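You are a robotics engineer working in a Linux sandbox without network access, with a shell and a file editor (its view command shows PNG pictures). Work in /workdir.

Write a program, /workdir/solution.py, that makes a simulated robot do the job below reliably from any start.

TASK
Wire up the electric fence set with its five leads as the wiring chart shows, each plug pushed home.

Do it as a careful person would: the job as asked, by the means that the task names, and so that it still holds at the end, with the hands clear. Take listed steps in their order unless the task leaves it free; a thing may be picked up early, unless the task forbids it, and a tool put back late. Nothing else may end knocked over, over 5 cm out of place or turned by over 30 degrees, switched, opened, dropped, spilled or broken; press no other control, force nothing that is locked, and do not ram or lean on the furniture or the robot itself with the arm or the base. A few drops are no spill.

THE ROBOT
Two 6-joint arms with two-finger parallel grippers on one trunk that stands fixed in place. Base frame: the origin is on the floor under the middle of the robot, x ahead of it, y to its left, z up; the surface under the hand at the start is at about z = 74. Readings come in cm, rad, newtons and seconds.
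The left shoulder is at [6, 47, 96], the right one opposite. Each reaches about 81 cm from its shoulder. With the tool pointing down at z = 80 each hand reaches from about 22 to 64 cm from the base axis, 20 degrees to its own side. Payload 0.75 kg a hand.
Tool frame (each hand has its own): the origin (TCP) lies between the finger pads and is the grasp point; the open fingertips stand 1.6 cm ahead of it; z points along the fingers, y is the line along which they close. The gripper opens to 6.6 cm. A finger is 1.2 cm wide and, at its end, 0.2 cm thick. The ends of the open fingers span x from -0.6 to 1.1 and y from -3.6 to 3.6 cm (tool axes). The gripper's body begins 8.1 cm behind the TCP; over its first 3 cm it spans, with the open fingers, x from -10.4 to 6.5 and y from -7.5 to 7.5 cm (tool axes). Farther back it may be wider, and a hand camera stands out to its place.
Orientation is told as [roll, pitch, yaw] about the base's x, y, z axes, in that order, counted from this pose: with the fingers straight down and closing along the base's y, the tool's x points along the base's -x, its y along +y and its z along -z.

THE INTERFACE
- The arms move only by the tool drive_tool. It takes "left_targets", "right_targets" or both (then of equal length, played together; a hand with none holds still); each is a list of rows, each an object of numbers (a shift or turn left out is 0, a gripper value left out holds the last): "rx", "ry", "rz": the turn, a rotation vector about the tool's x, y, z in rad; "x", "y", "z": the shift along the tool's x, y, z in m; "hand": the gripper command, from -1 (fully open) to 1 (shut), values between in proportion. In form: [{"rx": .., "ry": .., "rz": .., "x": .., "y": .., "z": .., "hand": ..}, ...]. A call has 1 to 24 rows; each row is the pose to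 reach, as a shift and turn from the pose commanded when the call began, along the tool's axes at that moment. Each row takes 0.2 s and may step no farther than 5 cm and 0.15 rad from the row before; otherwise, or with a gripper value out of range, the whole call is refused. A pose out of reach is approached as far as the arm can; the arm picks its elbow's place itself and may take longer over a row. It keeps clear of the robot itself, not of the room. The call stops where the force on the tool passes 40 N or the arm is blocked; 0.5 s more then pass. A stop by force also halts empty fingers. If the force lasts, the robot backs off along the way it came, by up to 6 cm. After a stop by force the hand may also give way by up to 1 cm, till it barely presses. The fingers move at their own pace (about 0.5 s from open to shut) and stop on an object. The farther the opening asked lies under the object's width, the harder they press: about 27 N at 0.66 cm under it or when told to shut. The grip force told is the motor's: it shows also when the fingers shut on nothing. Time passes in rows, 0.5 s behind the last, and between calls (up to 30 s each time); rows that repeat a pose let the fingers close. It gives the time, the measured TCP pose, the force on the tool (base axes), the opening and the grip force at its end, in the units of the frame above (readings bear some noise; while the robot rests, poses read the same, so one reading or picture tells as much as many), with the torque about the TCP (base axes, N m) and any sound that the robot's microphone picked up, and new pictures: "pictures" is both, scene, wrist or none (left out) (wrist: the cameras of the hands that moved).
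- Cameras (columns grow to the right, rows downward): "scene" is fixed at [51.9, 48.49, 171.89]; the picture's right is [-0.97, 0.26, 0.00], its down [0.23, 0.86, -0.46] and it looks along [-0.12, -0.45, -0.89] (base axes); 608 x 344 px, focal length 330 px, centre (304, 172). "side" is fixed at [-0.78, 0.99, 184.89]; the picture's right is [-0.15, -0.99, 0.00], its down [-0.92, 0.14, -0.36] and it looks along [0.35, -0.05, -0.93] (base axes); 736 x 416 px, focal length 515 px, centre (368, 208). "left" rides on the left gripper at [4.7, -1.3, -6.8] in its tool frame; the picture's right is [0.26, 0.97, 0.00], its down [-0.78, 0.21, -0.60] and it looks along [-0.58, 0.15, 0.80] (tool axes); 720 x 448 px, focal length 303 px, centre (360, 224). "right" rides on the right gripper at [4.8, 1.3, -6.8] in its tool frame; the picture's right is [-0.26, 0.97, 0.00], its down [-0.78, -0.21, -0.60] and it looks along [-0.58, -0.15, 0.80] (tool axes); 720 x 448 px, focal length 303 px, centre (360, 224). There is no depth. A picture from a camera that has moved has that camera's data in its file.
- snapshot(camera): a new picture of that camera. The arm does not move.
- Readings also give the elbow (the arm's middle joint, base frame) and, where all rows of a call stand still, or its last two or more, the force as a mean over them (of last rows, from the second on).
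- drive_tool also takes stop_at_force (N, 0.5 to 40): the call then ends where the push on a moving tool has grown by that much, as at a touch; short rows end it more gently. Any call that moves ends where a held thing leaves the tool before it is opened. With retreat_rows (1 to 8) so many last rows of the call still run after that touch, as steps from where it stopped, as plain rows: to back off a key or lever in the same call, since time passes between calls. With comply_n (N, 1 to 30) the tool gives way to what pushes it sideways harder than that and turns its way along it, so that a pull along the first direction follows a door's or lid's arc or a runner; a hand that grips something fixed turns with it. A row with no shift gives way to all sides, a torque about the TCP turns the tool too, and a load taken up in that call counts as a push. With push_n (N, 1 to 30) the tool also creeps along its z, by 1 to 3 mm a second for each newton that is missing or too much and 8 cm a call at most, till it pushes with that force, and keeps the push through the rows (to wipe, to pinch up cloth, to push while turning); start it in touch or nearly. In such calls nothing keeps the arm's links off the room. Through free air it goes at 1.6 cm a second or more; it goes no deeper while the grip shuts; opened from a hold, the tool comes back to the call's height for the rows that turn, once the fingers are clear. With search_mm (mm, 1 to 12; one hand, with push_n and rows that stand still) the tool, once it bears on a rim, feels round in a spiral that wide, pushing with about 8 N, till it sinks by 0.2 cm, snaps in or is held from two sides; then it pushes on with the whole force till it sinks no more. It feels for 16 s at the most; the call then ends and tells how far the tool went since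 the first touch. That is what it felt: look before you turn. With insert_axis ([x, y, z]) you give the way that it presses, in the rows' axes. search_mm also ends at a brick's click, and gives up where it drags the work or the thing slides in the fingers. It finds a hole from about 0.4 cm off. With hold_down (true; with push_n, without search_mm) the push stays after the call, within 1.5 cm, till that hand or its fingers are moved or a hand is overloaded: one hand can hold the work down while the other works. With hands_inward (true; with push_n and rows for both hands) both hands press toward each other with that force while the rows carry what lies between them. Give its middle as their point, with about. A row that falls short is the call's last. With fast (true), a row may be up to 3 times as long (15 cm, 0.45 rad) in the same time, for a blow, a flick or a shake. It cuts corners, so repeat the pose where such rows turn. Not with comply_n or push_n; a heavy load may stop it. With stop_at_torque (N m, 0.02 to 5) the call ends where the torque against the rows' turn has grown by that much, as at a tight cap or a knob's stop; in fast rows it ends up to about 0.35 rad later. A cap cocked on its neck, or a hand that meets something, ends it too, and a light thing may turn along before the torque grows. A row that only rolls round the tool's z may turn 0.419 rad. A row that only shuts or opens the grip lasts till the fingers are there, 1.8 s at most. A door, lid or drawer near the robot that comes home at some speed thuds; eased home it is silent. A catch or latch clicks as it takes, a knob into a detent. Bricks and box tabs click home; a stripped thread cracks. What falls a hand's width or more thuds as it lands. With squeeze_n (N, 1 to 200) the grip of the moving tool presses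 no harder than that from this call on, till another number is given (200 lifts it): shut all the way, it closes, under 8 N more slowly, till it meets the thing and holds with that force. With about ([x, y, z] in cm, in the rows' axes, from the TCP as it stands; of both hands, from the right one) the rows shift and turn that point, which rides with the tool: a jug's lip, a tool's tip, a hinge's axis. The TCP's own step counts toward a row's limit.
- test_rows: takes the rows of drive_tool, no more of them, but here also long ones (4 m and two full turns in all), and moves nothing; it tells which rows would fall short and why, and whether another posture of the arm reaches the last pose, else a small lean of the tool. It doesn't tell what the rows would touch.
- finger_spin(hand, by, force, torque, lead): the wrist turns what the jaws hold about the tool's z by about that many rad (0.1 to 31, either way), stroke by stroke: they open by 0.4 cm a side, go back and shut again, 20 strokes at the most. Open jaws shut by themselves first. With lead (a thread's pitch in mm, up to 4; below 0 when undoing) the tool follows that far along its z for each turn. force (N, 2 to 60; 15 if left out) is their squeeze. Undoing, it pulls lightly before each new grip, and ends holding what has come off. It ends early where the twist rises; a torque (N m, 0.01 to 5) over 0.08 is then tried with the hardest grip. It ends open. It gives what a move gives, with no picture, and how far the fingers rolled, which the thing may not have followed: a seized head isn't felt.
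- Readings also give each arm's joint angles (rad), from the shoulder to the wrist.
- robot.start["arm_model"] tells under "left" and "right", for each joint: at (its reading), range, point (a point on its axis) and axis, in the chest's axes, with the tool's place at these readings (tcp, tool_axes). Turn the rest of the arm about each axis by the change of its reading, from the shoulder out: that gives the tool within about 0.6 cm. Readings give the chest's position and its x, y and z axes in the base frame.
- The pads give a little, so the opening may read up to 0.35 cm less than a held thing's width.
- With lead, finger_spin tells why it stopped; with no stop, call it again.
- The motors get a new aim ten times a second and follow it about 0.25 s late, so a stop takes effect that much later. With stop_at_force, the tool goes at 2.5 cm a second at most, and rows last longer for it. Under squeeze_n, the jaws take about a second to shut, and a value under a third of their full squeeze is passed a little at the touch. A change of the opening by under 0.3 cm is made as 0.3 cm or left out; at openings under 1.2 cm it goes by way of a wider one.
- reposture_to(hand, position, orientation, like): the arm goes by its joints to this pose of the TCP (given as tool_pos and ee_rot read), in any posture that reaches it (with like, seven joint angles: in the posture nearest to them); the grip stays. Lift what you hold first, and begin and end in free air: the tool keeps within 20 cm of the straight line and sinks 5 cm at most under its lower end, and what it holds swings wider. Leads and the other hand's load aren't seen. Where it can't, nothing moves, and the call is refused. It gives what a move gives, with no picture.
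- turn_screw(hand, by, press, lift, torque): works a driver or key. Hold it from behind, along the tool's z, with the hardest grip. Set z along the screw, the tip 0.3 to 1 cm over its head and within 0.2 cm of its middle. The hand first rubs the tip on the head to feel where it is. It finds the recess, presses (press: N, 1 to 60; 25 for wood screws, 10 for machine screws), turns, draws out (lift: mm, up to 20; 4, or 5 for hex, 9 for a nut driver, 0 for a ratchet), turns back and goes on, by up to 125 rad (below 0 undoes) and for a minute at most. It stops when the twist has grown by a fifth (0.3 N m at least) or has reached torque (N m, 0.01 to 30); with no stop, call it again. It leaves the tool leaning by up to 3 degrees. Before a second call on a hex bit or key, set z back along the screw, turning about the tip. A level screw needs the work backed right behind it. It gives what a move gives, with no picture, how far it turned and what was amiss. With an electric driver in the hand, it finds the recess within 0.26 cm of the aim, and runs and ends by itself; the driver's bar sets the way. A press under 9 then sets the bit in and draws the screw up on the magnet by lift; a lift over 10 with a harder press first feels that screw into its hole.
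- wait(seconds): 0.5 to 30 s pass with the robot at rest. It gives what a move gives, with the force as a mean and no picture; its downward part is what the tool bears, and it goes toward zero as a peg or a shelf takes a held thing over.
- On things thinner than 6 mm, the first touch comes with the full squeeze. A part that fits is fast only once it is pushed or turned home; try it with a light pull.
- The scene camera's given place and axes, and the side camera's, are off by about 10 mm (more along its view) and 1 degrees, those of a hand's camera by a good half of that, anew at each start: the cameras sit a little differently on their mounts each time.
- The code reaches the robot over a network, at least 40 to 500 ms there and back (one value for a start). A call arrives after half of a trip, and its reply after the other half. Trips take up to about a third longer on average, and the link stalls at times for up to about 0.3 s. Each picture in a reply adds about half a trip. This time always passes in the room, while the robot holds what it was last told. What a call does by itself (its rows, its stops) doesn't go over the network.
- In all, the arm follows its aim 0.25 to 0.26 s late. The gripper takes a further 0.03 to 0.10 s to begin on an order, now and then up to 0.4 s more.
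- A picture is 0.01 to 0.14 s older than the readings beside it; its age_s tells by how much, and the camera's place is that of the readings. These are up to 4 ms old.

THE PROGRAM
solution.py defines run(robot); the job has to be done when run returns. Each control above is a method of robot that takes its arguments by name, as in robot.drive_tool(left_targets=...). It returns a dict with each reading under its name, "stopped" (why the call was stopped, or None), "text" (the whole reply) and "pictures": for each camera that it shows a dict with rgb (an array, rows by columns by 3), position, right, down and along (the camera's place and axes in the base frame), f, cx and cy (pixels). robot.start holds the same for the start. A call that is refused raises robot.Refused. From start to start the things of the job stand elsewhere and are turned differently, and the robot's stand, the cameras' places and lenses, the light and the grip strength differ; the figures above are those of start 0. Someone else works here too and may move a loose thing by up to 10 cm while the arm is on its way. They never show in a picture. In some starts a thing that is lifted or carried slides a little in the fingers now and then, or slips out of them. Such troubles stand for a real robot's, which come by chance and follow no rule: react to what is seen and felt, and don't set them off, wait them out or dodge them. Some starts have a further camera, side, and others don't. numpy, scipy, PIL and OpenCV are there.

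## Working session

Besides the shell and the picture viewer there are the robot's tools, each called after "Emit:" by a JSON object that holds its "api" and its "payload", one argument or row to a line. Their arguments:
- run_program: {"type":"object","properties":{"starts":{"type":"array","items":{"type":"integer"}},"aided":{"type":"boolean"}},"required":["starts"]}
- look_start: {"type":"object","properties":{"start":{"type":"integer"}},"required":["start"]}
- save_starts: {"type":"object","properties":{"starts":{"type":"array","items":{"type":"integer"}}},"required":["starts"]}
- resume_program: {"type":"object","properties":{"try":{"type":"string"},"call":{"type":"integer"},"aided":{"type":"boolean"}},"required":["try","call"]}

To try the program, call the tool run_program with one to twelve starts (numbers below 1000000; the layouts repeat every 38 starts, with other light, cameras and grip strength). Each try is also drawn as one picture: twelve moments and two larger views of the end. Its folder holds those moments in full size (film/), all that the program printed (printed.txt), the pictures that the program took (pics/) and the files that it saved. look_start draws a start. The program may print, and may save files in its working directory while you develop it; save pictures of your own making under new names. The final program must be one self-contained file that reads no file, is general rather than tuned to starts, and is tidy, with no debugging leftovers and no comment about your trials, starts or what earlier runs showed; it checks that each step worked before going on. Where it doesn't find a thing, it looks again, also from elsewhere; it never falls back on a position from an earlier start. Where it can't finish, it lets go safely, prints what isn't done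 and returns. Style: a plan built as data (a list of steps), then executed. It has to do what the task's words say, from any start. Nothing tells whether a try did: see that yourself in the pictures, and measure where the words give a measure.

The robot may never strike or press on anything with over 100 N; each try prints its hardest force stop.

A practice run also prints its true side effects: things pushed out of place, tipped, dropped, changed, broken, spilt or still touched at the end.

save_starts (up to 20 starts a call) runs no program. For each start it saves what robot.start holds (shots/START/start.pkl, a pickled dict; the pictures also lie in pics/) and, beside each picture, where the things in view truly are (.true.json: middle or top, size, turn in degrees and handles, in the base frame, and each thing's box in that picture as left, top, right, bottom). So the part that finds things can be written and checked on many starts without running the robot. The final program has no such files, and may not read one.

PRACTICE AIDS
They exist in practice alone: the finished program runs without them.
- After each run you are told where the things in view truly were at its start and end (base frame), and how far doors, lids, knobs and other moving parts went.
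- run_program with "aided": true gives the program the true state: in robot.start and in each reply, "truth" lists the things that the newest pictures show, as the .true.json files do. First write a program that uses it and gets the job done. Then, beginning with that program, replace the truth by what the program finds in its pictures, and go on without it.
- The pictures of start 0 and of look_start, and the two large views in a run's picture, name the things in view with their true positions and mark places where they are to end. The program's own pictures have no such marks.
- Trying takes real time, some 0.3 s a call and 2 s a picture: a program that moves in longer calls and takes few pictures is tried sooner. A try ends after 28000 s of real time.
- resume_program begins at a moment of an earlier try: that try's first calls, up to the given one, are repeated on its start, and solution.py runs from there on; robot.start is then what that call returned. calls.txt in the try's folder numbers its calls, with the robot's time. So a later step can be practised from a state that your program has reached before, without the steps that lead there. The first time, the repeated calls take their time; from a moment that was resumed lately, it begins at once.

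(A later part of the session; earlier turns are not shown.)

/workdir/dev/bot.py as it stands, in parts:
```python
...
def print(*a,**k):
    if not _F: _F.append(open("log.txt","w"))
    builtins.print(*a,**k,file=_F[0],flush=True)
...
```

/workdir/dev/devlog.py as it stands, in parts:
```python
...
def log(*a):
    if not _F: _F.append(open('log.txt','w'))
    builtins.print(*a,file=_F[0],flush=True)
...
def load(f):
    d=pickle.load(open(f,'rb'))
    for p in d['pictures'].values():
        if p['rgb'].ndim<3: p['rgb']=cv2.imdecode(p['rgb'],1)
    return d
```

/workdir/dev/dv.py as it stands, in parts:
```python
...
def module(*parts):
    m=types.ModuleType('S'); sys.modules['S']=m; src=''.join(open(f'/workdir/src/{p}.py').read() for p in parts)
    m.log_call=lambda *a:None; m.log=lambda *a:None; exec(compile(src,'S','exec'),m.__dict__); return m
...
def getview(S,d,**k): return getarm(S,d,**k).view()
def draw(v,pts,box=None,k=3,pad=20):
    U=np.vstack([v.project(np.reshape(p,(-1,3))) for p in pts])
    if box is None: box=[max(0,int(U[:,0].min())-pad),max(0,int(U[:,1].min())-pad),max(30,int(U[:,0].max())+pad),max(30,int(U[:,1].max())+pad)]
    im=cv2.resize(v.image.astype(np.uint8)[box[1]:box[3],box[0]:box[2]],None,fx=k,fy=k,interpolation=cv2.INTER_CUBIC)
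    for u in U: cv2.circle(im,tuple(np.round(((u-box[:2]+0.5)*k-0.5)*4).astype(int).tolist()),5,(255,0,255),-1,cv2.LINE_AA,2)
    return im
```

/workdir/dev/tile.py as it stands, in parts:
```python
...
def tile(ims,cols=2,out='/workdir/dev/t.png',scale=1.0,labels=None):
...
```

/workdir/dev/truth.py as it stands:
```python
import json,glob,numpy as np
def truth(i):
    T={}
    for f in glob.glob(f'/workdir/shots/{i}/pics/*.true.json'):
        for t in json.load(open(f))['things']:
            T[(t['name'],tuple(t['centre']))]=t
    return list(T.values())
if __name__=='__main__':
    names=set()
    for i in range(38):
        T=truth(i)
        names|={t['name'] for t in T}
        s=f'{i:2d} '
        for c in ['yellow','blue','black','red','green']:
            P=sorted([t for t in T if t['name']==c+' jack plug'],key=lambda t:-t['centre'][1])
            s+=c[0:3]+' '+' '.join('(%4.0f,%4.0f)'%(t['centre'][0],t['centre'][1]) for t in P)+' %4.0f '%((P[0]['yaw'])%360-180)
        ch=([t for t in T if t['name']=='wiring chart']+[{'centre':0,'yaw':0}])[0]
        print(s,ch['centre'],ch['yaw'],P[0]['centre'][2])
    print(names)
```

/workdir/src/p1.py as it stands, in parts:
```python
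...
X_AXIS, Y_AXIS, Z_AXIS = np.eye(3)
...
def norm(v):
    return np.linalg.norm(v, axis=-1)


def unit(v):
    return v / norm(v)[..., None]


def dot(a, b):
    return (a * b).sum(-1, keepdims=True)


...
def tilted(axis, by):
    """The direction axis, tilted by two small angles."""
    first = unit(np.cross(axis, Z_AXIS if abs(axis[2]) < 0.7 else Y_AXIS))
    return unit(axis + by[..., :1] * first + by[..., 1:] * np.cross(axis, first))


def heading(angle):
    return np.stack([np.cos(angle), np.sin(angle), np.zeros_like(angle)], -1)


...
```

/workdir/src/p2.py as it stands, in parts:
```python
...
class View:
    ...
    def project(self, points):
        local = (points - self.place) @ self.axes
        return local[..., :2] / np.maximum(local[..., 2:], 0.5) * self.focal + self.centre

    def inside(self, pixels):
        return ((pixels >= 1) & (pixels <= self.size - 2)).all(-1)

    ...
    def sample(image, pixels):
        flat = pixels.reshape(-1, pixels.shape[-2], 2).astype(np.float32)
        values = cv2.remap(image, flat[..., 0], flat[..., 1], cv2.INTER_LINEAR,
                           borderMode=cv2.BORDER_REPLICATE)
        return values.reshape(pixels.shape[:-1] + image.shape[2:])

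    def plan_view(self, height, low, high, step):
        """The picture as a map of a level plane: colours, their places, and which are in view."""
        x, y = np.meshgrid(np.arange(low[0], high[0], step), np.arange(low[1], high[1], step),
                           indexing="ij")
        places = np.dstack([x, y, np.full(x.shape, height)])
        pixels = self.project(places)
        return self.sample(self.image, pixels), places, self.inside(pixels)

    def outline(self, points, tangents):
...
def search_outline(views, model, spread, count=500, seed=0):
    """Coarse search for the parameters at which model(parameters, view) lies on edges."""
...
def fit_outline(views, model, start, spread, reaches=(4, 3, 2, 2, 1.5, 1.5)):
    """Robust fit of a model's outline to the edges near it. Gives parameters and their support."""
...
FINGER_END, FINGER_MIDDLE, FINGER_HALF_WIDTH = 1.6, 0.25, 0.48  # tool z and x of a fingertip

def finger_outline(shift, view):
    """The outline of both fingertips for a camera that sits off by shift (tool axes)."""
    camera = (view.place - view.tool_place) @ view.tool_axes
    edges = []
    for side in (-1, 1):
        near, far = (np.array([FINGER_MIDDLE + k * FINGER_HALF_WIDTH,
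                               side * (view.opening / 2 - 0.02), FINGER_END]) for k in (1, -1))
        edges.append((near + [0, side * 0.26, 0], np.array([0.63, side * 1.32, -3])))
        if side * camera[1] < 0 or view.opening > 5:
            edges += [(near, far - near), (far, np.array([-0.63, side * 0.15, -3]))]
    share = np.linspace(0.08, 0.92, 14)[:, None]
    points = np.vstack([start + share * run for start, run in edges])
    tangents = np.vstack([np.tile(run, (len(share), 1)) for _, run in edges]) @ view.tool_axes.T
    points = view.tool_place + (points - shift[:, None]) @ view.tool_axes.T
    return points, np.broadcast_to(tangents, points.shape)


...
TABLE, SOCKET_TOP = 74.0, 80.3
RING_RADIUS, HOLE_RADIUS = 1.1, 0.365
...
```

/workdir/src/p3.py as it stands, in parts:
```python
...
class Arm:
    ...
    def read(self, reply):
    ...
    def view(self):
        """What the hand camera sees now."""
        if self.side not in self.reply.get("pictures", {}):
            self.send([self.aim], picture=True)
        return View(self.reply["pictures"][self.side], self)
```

View /workdir/dev/t.png

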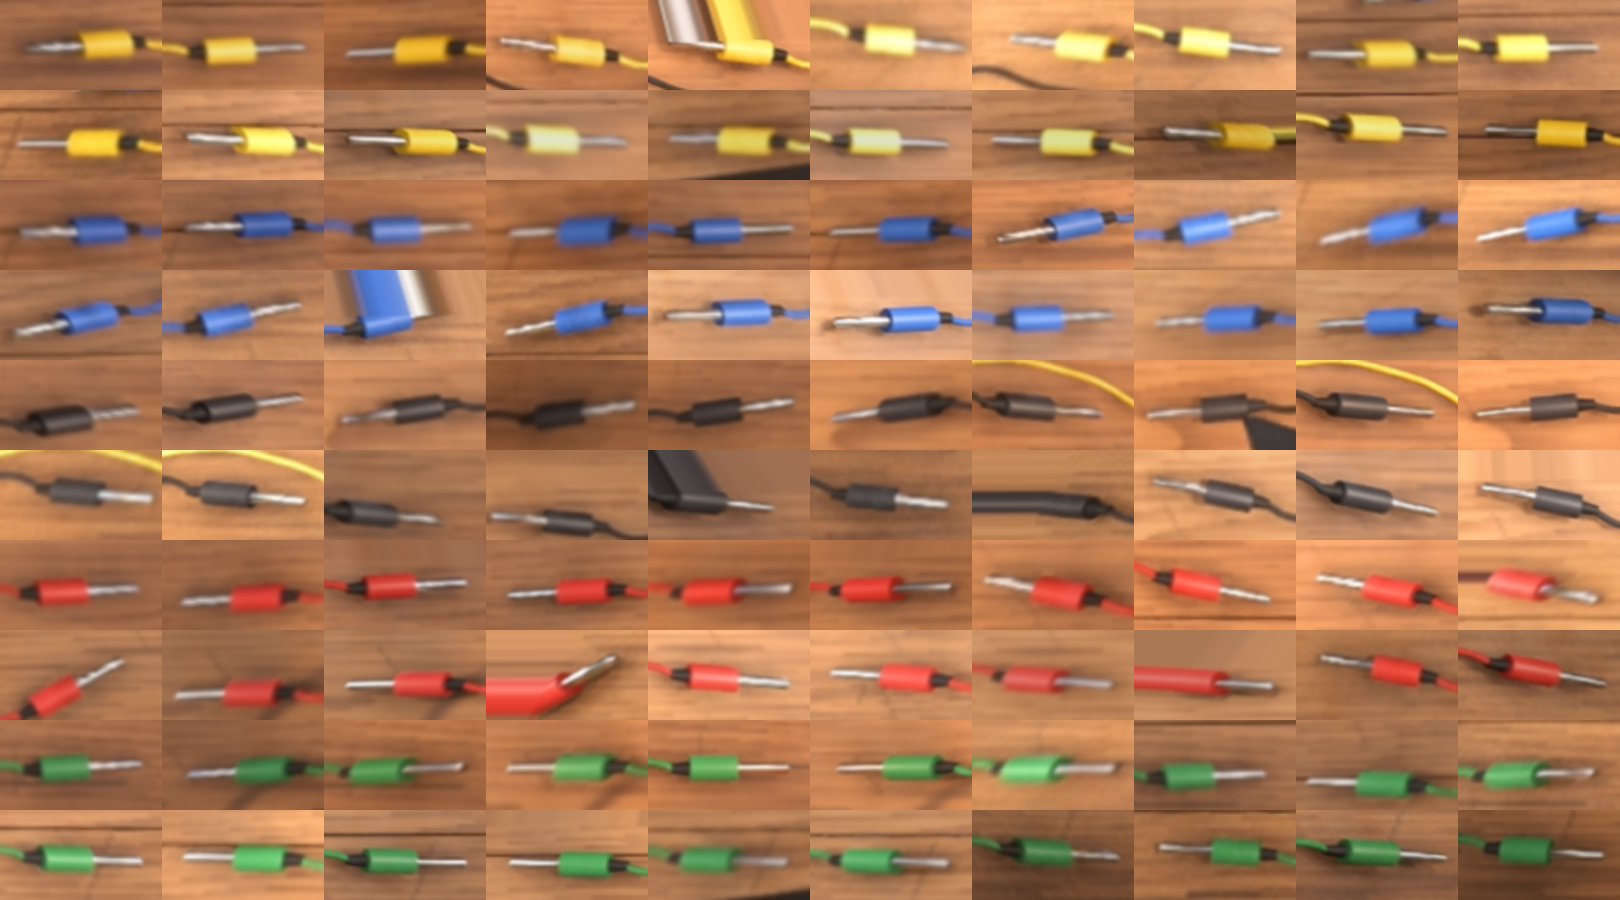

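```bash
cd /workdir; cat >> src/p2.py <<'E'
def ring_outline(centre, normal):
    """The rim of a socket's ring and of its dark hole."""
    angles = np.r_[np.arange(48) / 48, np.arange(24) / 24][:, None] * 2 * np.pi
    radius, height = np.repeat([[RING_RADIUS, 0], [HOLE_RADIUS, 0.035]], [48, 24], 0).T[..., None]
    first = unit(np.cross(normal, Y_AXIS))[..., None, :]
    second = np.cross(normal[..., None, :], first)
    outward = np.cos(angles) * first + np.sin(angles) * second
    points = centre[..., None, :] + height * normal[..., None, :] + radius * outward
    return points, np.cos(angles) * second - np.sin(angles) * first


def find_ring(view, centre, normal, spread):
    """A socket's centre and normal near the given ones, and the support."""
    def model(values, _):
        return ring_outline(centre + values[:, :3], tilted(normal, values[:, 3:]))
    spread = np.r_[spread, 0.03, 0.03]
    start = search_outline([view], model, spread * [1, 1, 1, 0.3, 0.3])
    values, support = fit_outline([view], model, start, spread)
    return centre + values[:3], tilted(normal, values[3:]), support


# ------------------------------------------------------------------------------------ the plugs

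PIN_LENGTH, PIN_RADIUS, BODY_LENGTH, BODY_RADIUS, BOOT_LENGTH = 3.03, 0.315, 2.645, 0.7, 1.04
# hue and its tolerance in degrees, and the least saturation
HUES = {"yellow": (54, 17, 0.3), "blue": (220, 22, 0.3), "red": (1, 14, 0.45), "green": (120, 45, 0.25)}


@dataclass
class Plug:
    """front is where the pin leaves the body; axis points to the pin's tip."""
    front: np.ndarray
    axis: np.ndarray
    merit: float = 0.0

    def at(self, distance):
        return self.front + distance * self.axis

    @property
    def middle(self):
        return self.at(-BODY_LENGTH / 2)


def plug_outline(front, axis, camera):
    """The outline of pin, body and boot as seen from camera, for any array of poses."""
    front, axis = front[..., None, :], axis[..., None, :]
    ahead = dot(camera - front, axis)
    toward = camera - front - ahead * axis
    distance, toward = norm(toward)[..., None], unit(toward)
    across = np.cross(axis, toward)
    boot = np.linspace(0.2, 0.85, 5)
    along = np.r_[np.linspace(0.15, PIN_LENGTH - 0.42, 16), np.linspace(-0.15, 0.15 - BODY_LENGTH, 16),
                  -BODY_LENGTH - boot * BOOT_LENGTH][:, None]
    radius = np.r_[[PIN_RADIUS] * 16, [BODY_RADIUS] * 16, 0.4 - 0.13 * boot][:, None]
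    lean = radius / distance
    parts = [(front + along * axis + radius * (lean * toward + side * np.sqrt(1 - lean**2) * across),
              axis + 0 * along) for side in (-1, 1)]
    angles = np.linspace(-1, 1, 10)[:, None]
    for at, faces_camera in ((0, ahead > 0), (-BODY_LENGTH, ahead < -BODY_LENGTH)):
        rim = np.where(faces_camera, -toward, toward)
        parts.append((front + at * axis + BODY_RADIUS * (np.cos(angles) * rim + np.sin(angles) * across),
                      np.cos(angles) * across - np.sin(angles) * rim))
    ball = front + (PIN_LENGTH - PIN_RADIUS) * axis
    onward = np.cross(across, unit(camera - ball))
    parts.append((ball + PIN_RADIUS * (np.cos(angles) * -onward + np.sin(angles) * across),
                  np.cos(angles) * across + np.sin(angles) * onward))
    return tuple(np.concatenate(part, -2) for part in zip(*parts))


def fit_plug(view, plug, across, spread, seeds=0):
    """A plug's pose near the given one, with its support as merit.

    spread: shift along the axis, across it (the given way) and the third way; tilt both ways.
    """
    third = unit(np.cross(plug.axis, across))
    frame = np.array([plug.axis, np.cross(third, plug.axis), third])

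    def pose(values):
        return plug.front + values[..., :3] @ frame, unit(plug.axis + values[..., 3:] @ frame[1:])

    def model(values, _):
        return plug_outline(*pose(values), view.place)

    starts = [np.zeros(5)] + [search_outline([view], model, spread, seed=seed) for seed in range(seeds)]
    values, support = max((fit_outline([view], model, start, spread) for start in starts),
                          key=lambda result: result[1])
    return Plug(*pose(values), support)


def likeness(colours, colour, wood):
    """How much each pixel looks like a plug's colour or like metal, from 0 to 1."""
    hue, saturation, value = np.moveaxis(cv2.cvtColor(colours / 255, cv2.COLOR_RGB2HSV), -1, 0)
    dark = np.clip((0.68 - value / wood) / 0.12, 0, 1)
    if colour == "metal":
        return np.clip((0.38 - saturation) / 0.15, 0, 1) * (1 - dark)
    if colour == "black":
        return dark * np.clip((0.5 - saturation) / 0.12, 0, 1)
    middle, tolerance, least = HUES[colour]
    off = abs((hue - middle + 180) % 360 - 180) / tolerance
    return np.clip((1 - off) / 0.35, 0, 1) * np.clip((saturation - least) / 0.1 + 0.5, 0, 1)


def find_plugs(view, colour, low, high, height=TABLE + BODY_RADIUS):
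    """The plugs of a colour that lie level within a rectangle, the most certain first."""
    step = 0.125
    colours, places, seen = view.plan_view(height, np.subtract(low, 4), np.add(high, 4), step)
    if seen.sum() < 500:
        return []
    wood = np.percentile(colours.max(2)[seen], 65) / 255
    body, metal, black = (likeness(colours, kind, wood) * seen for kind in (colour, "metal", "black"))
    blob = cv2.GaussianBlur(body, (0, 0), 0.45 / step) - cv2.GaussianBlur(body, (0, 0), 1.2 / step)
    within = ((places[..., :2] >= low) & (places[..., :2] <= high)).all(-1)
    peaks = np.argwhere((blob == cv2.dilate(blob, np.ones((17, 17)))) & (blob > 0.25) & within)
    turn, slide, sway = (grid.ravel() for grid in np.meshgrid(
        np.radians(np.arange(0, 360, 6)), np.linspace(-0.9, 0.9, 7), [-0.15, 0, 0.15]))
    axes = heading(turn)
    sides = np.cross(Z_AXIS, axes)
    plugs = []
    for peak in peaks[np.argsort(-blob[tuple(peaks.T)])[:8]]:
        fronts = places[tuple(peak)] + (slide[:, None] + BODY_LENGTH / 2) * axes + sway[:, None] * sides

        def mean(image, alongs, acrosses=(0,)):
            along, across = np.array(list(itertools.product(alongs, acrosses))).T[..., None]
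            spots = fronts[:, None] + along * axes[:, None] + across * sides[:, None]
            return view.sample(image, (spots - places[0, 0])[..., 1::-1] / step).mean(1)

        length, pin = np.linspace(-2.4, -0.25, 6), np.linspace(0.6, 2.7, 6)
        fill = mean(body, length, (-0.45, 0, 0.45)) - mean(body, length, (-1.2, 1.2))
        ends = mean(metal, pin) - mean(metal, pin, (-0.8, 0.8)) - mean(body, pin)
        merit = fill + 0.5 * ends + 0.2 * mean(black, (-3.0, -3.3))
        best = merit.argmax()
        if fill[best] > 0.45 and merit[best] > 0.7:
            plug = fit_plug(view, Plug(fronts[best], axes[best]), sides[best], (0.5, 0.5, 0.3, 0.15, 0.1))
            log("     candidate", colour, plug.middle, "fill %.2f merit %.2f support %.2f" % (fill[best], merit[best], plug.merit))  #D
            if plug.merit > 0.3:
                plugs.append(Plug(plug.front, plug.axis, plug.merit * merit[best]))
    return distinct(plugs)


def distinct(plugs):
    """The most certain of each group of sightings of one plug."""
    kept = []
    for plug in sorted(plugs, key=lambda plug: -plug.merit):
        if all(norm(plug.middle - other.middle) > 2.5 for other in kept):
            kept.append(plug)
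    return kept


E
cat > dev/c7.py <<'E'
from dv import *
S=module('p1','p2','p3'); cal=pickle.load(open('/tmp/cal.pkl','rb'))
T=[];ims=[];t0=time.time();nv=0
import truth
for s,(mount,board,tw) in cal.items():
    TT=[t for t in truth.truth(s) if 'plug' in t['name']]
    for n in (2,3,4,5,8,9,10,11):
        d=load(f'/workdir/runs/020_start{s}/d/{n:04d}.pkl'); h=d['side']; v=getview(S,d,mount=mount[h],twist=tw[h]); nv+=1
        for c in('yellow','blue','black','red','green'):
            P=S.find_plugs(v,c,(19,-68),(board[0]-5,48)); tt=[t for t in TT if t['name'].startswith(c)]; used=[]
            for p in P:
                e=[p.at(-0.33)-t['centre'] for t in tt]; k=np.argmin(S.norm(np.array(e)))
                if S.norm(e[k])>2: print('FALSE',s,n,c,p.middle,round(p.merit,2)); ims.append(draw(v,[S.plug_outline(p.front,p.axis,v.place)[0]],k=2)); continue
                used.append(k); ang=np.degrees(np.arctan2(p.axis[1],p.axis[0])); tr=90 if tt[k]['centre'][1]==max(t['centre'][1] for t in tt) else -90
                T.append(np.r_[e[k],(ang-(tr+tt[k]['yaw']-180)+180)%360-180,p.merit])
                if abs(T[-1][3])>8: print('ANG',s,n,c,T[-1]); ims.append(draw(v,[S.plug_outline(p.front,p.axis,v.place)[0]],k=2))
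            for k,t in enumerate(tt):
                u=v.project(np.array(t['centre'])+[[0,-3,0],[0,3,0]])
                if k not in used and v.inside(u).all() and u[:,1].max()<160 and u[:,1].min()>8: print('MISS',s,n,c); ims.append(draw(v,[np.array(t['centre'])+[[0,-3,0],[0,3,0]]],k=2))
T=np.array(T); print(len(T),T.mean(0),T.std(0),np.percentile(T[:,4],[0,5,20]),(time.time()-t0)/nv)
if ims: tile(ims,6)
E
cd dev; python c7.py
```

```text
ANG 11 2 blue [  0.64  -1.6    0.02 176.72   0.48]
FALSE 11 2 black [45.94 24.61 74.9 ] 0.44
FALSE 11 8 yellow [50.82 14.51 74.5 ] 0.22
FALSE 13 2 black [ 23.54 -53.82  74.71] 0.28
MISS 22 2 black
FALSE 22 2 green [ 39.11 -51.04  74.56] 0.93
MISS 26 9 yellow
MISS 26 10 yellow
ANG 35 8 green [  -0.76   -0.91   -0.05 -177.13    0.35]
FALSE 6 8 yellow [39.88 -6.75 74.74] 0.7
FALSE 6 8 blue [34.21 27.07 74.72] 0.92
FALSE 6 8 blue [35.58 -6.18 74.71] 0.82
FALSE 6 8 black [36.63 14.62 74.62] 0.37
FALSE 6 8 green [ 40.81 -23.85  74.53] 0.9
161 [ 0.2   0.05 -0.16  0.16  0.79] [ 0.36  0.47  0.11 19.84  0.14] [0.32 0.48 0.7 ] 0.2961464722951253
```

View /workdir/dev/t.png

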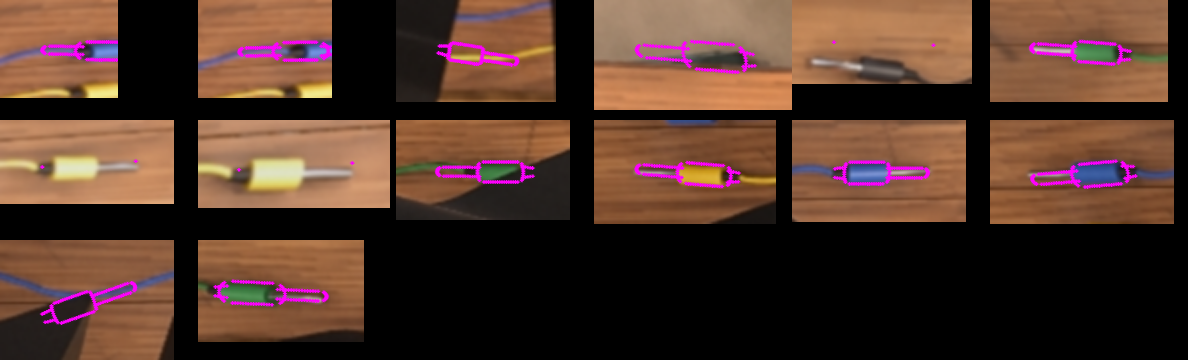

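```bash
cd /workdir; python - <<'E'
s=open('src/p2.py').read()
s=s.replace('''        return self.sample(self.image, pixels), places, self.inside(pixels)
''','''        free = self.sample(self.past_fingers(), pixels) > 0
        return self.sample(self.image, pixels), places, self.inside(pixels) & free

    def past_fingers(self):
        """A mask of the pixels that the fingers leave free."""
        mask = np.ones(self.image.shape[:2], np.uint8)
        for side in (-1, 1):
            corners = finger_corners(self.opening, side, (0, 5.5))
            pixels = self.project(self.tool_place + corners @ self.tool_axes.T)
            cv2.fillConvexPoly(mask, cv2.convexHull(pixels.astype(np.int32)), 0)
        return cv2.erode(mask, np.ones((5, 5)))
''')
s=s.replace('''def finger_outline(shift, view):''','''def finger_corners(opening, side, depths):
    """The corners of one finger's cross-sections at some depths behind its tip (tool axes)."""
    return np.array([[FINGER_MIDDLE + edge * (FINGER_HALF_WIDTH + 0.21 * depth),
                      side * (opening / 2 - 0.02 + (0.26 + 0.44 * depth if outer else 0.05 * depth)),
                      FINGER_END - depth] for depth in depths for outer in (0, 1) for edge in (1, -1)])


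def finger_outline(shift, view):''')
a=s.index("        near, far = (np.array([FINGER_MIDDLE"); b=s.index("    share = np.linspace(0.08")
s=s[:a]+'''        corners = finger_corners(view.opening, side, (0, 3))
        inner_face_shows = side * camera[1] < 0 or view.opening > 5
        pairs = ((2, 6), (0, 1), (1, 5)) if inner_face_shows else ((2, 6),)
        edges += [(corners[i], corners[j] - corners[i]) for i, j in pairs]
'''+s[b:]
s=s.replace('''        if fill[best] > 0.45 and merit[best] > 0.7:''','''        in_view = mean(seen.astype(np.float32), np.linspace(-3, 2, 6), (-0.7, 0.7))
        if fill[best] > 0.45 and ends[best] > 0.1 and in_view[best] > 0.8:''')
s=s.replace('"fill %.2f merit %.2f support %.2f" % (fill[best], merit[best], plug.merit)','"fill %.2f ends %.2f support %.2f" % (fill[best], ends[best], plug.merit)')
open('src/p2.py','w').write(s)
s=open('dev/c7.py').read()
s=s.replace("(19,-68)","(board[0]-30,-68)").replace("S.norm(e[k])>2","S.norm(e[k])>3")
open('dev/c7.py','w').write(s)
E
cat > dev/c8.py <<'E'
from dv import *
S=module('p1','p2','p3'); cal=pickle.load(open('/tmp/cal.pkl','rb'))
mount,board,tw=cal[26]; d=load('/workdir/runs/020_start26/d/0010.pkl'); v=getview(S,d,mount=mount['left'],twist=tw['left'])
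im,X,ok=v.plan_view(74.7,(42.5,34.4),(46.5,34.5),0.2); print(cv2.cvtColor(im/255,cv2.COLOR_RGB2HSV)[:,0].T)
E
cd dev; python c8.py; python c7.py
```

```text
[[23.68 23.37 23.18 23.61 25.88 40.27 57.17 64.01 65.52 63.61 59.15 51.43 40.86 28.14 24.29 23.92 23.5  23.3  23.09 23.13]
 [ 0.43  0.43  0.42  0.41  0.44  0.44  0.32  0.22  0.15  0.2   0.36  0.54  0.63  0.53  0.46  0.45  0.44  0.43  0.44  0.44]
 [ 0.71  0.75  0.69  0.65  0.61  0.71  0.87  0.88  0.89  0.89  0.88  0.87  0.72  0.61  0.66  0.68  0.7   0.72  0.72  0.74]]
ANG 11 2 blue [  0.64  -1.59   0.01 175.78   0.47]
FALSE 11 2 black [45.95 24.62 74.9 ] 0.48
FALSE 13 2 black [42.45 15.47 74.52] 0.35
FALSE 13 10 black [46.39 -6.16 74.85] 0.26
MISS 26 9 yellow
MISS 26 10 yellow
FALSE 6 8 black [35.43 -3.59 74.53] 0.21
156 [ 0.2   0.11 -0.17  1.31  0.82] [ 0.38  0.59  0.11 14.17  0.11] [0.47 0.64 0.74] 0.2683671663204829
```

```bash
cd /workdir; python - <<'E'
s=open('src/p2.py').read()
s=s.replace('''    blob = cv2.GaussianBlur(body''','''    body = cv2.morphologyEx(body, cv2.MORPH_CLOSE, cv2.getStructuringElement(cv2.MORPH_ELLIPSE, (7, 7)))
    blob = cv2.GaussianBlur(body''')
s=s.replace('"yellow": (54, 17, 0.3)','"yellow": (56, 20, 0.22)')
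open('src/p2.py','w').write(s)
E
cd dev; python c7.py; cat > c9.py <<'E'
from dv import *
import truth
S=module('p1','p2','p3'); ims=[]; M=[]
for s in [1,3,7,11,13,14,19,22,26,31,35,37]:
    TT=[t for t in truth.truth(s) if 'plug' in t['name']]; V=[getview(S,f'/workdir/runs/019_start{s}/d/{n:04d}.pkl') for n in(1,2,3)]; sx=max(t['centre'][0] for t in TT)+8
    out=''
    for c in('yellow','blue','black'):
        P=S.distinct([p for v in V for p in S.find_plugs(v,c,(sx-30,-68),(sx-3,48))]); out+=f' {c} '+' '.join('%.2f(%.1f)'%(p.merit,min(S.norm(p.at(-.33)-t['centre']) for t in TT if c in t['name'])) for p in P)
    print(s,out)
E
python c9.py
```

```text
ANG 11 2 blue [  0.64  -1.59   0.01 175.78   0.47]
FALSE 11 2 black [45.95 24.62 74.9 ] 0.49
FALSE 11 8 yellow [ 51.17 -25.21  74.73] 0.25
FALSE 11 9 black [46.28 10.37 74.6 ] 0.21
FALSE 13 2 black [42.4  15.95 74.66] 0.41
FALSE 26 9 black [29.83 -4.54 74.73] 0.28
FALSE 35 2 black [21.75  3.86 74.96] 0.47
MISS 35 3 black
FALSE 6 2 black [ 30.73 -55.96  74.88] 0.3
158 [ 0.21  0.11 -0.17  1.23  0.83] [ 0.38  0.58  0.11 14.1   0.11] [0.47 0.66 0.75] 0.28684496879577637
1  yellow 0.72(1.1) 0.66(1.8) blue 1.01(1.6) 0.92(1.2) black 1.04(1.4) 0.86(1.2) 0.32(10.4)
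3  yellow 0.91(1.3) 0.66(1.6) blue 1.04(1.7) 1.00(1.2) black 1.02(1.5)
7  yellow 1.04(1.5) 0.84(2.9) blue 0.99(2.6) 0.93(1.9) black 1.07(3.0) 0.31(32.5)
11  yellow 0.77(0.7) 0.69(1.4) blue 0.99(1.5) 0.90(0.2) black 0.83(1.1)
13  yellow 1.10(1.7) 0.88(1.8) blue 0.96(1.7) 0.86(2.5) black 1.00(2.3) 0.32(13.9)
14  yellow 1.04(2.9) 0.78(1.9) blue 1.01(3.0) 0.92(2.0) black 1.01(1.8) 0.97(2.3)
19  yellow 0.87(0.8) 0.81(0.8) blue 1.01(0.9) 1.00(0.8) black 0.97(0.8) 0.29(22.9)
22  yellow 0.96(0.3) 0.72(1.2) blue 0.91(0.4) 0.78(1.0) black 0.86(1.0)
26  yellow 0.91(0.9) 0.90(1.3) blue 0.97(0.8) 0.92(1.7) black 0.97(1.3) 0.40(8.8)
31  yellow 0.91(0.8) 0.86(1.8) 0.25(12.3) blue 0.99(1.8) 0.95(0.5) black 0.96(0.9) 0.61(0.3)
35  yellow 0.82(2.6) 0.67(4.1) blue 0.84(3.2) black 0.99(2.8)
37  yellow 0.95(2.4) 0.82(1.1) blue 1.01(2.6) 0.83(0.8) black 1.01(2.4) 1.01(0.9)
```

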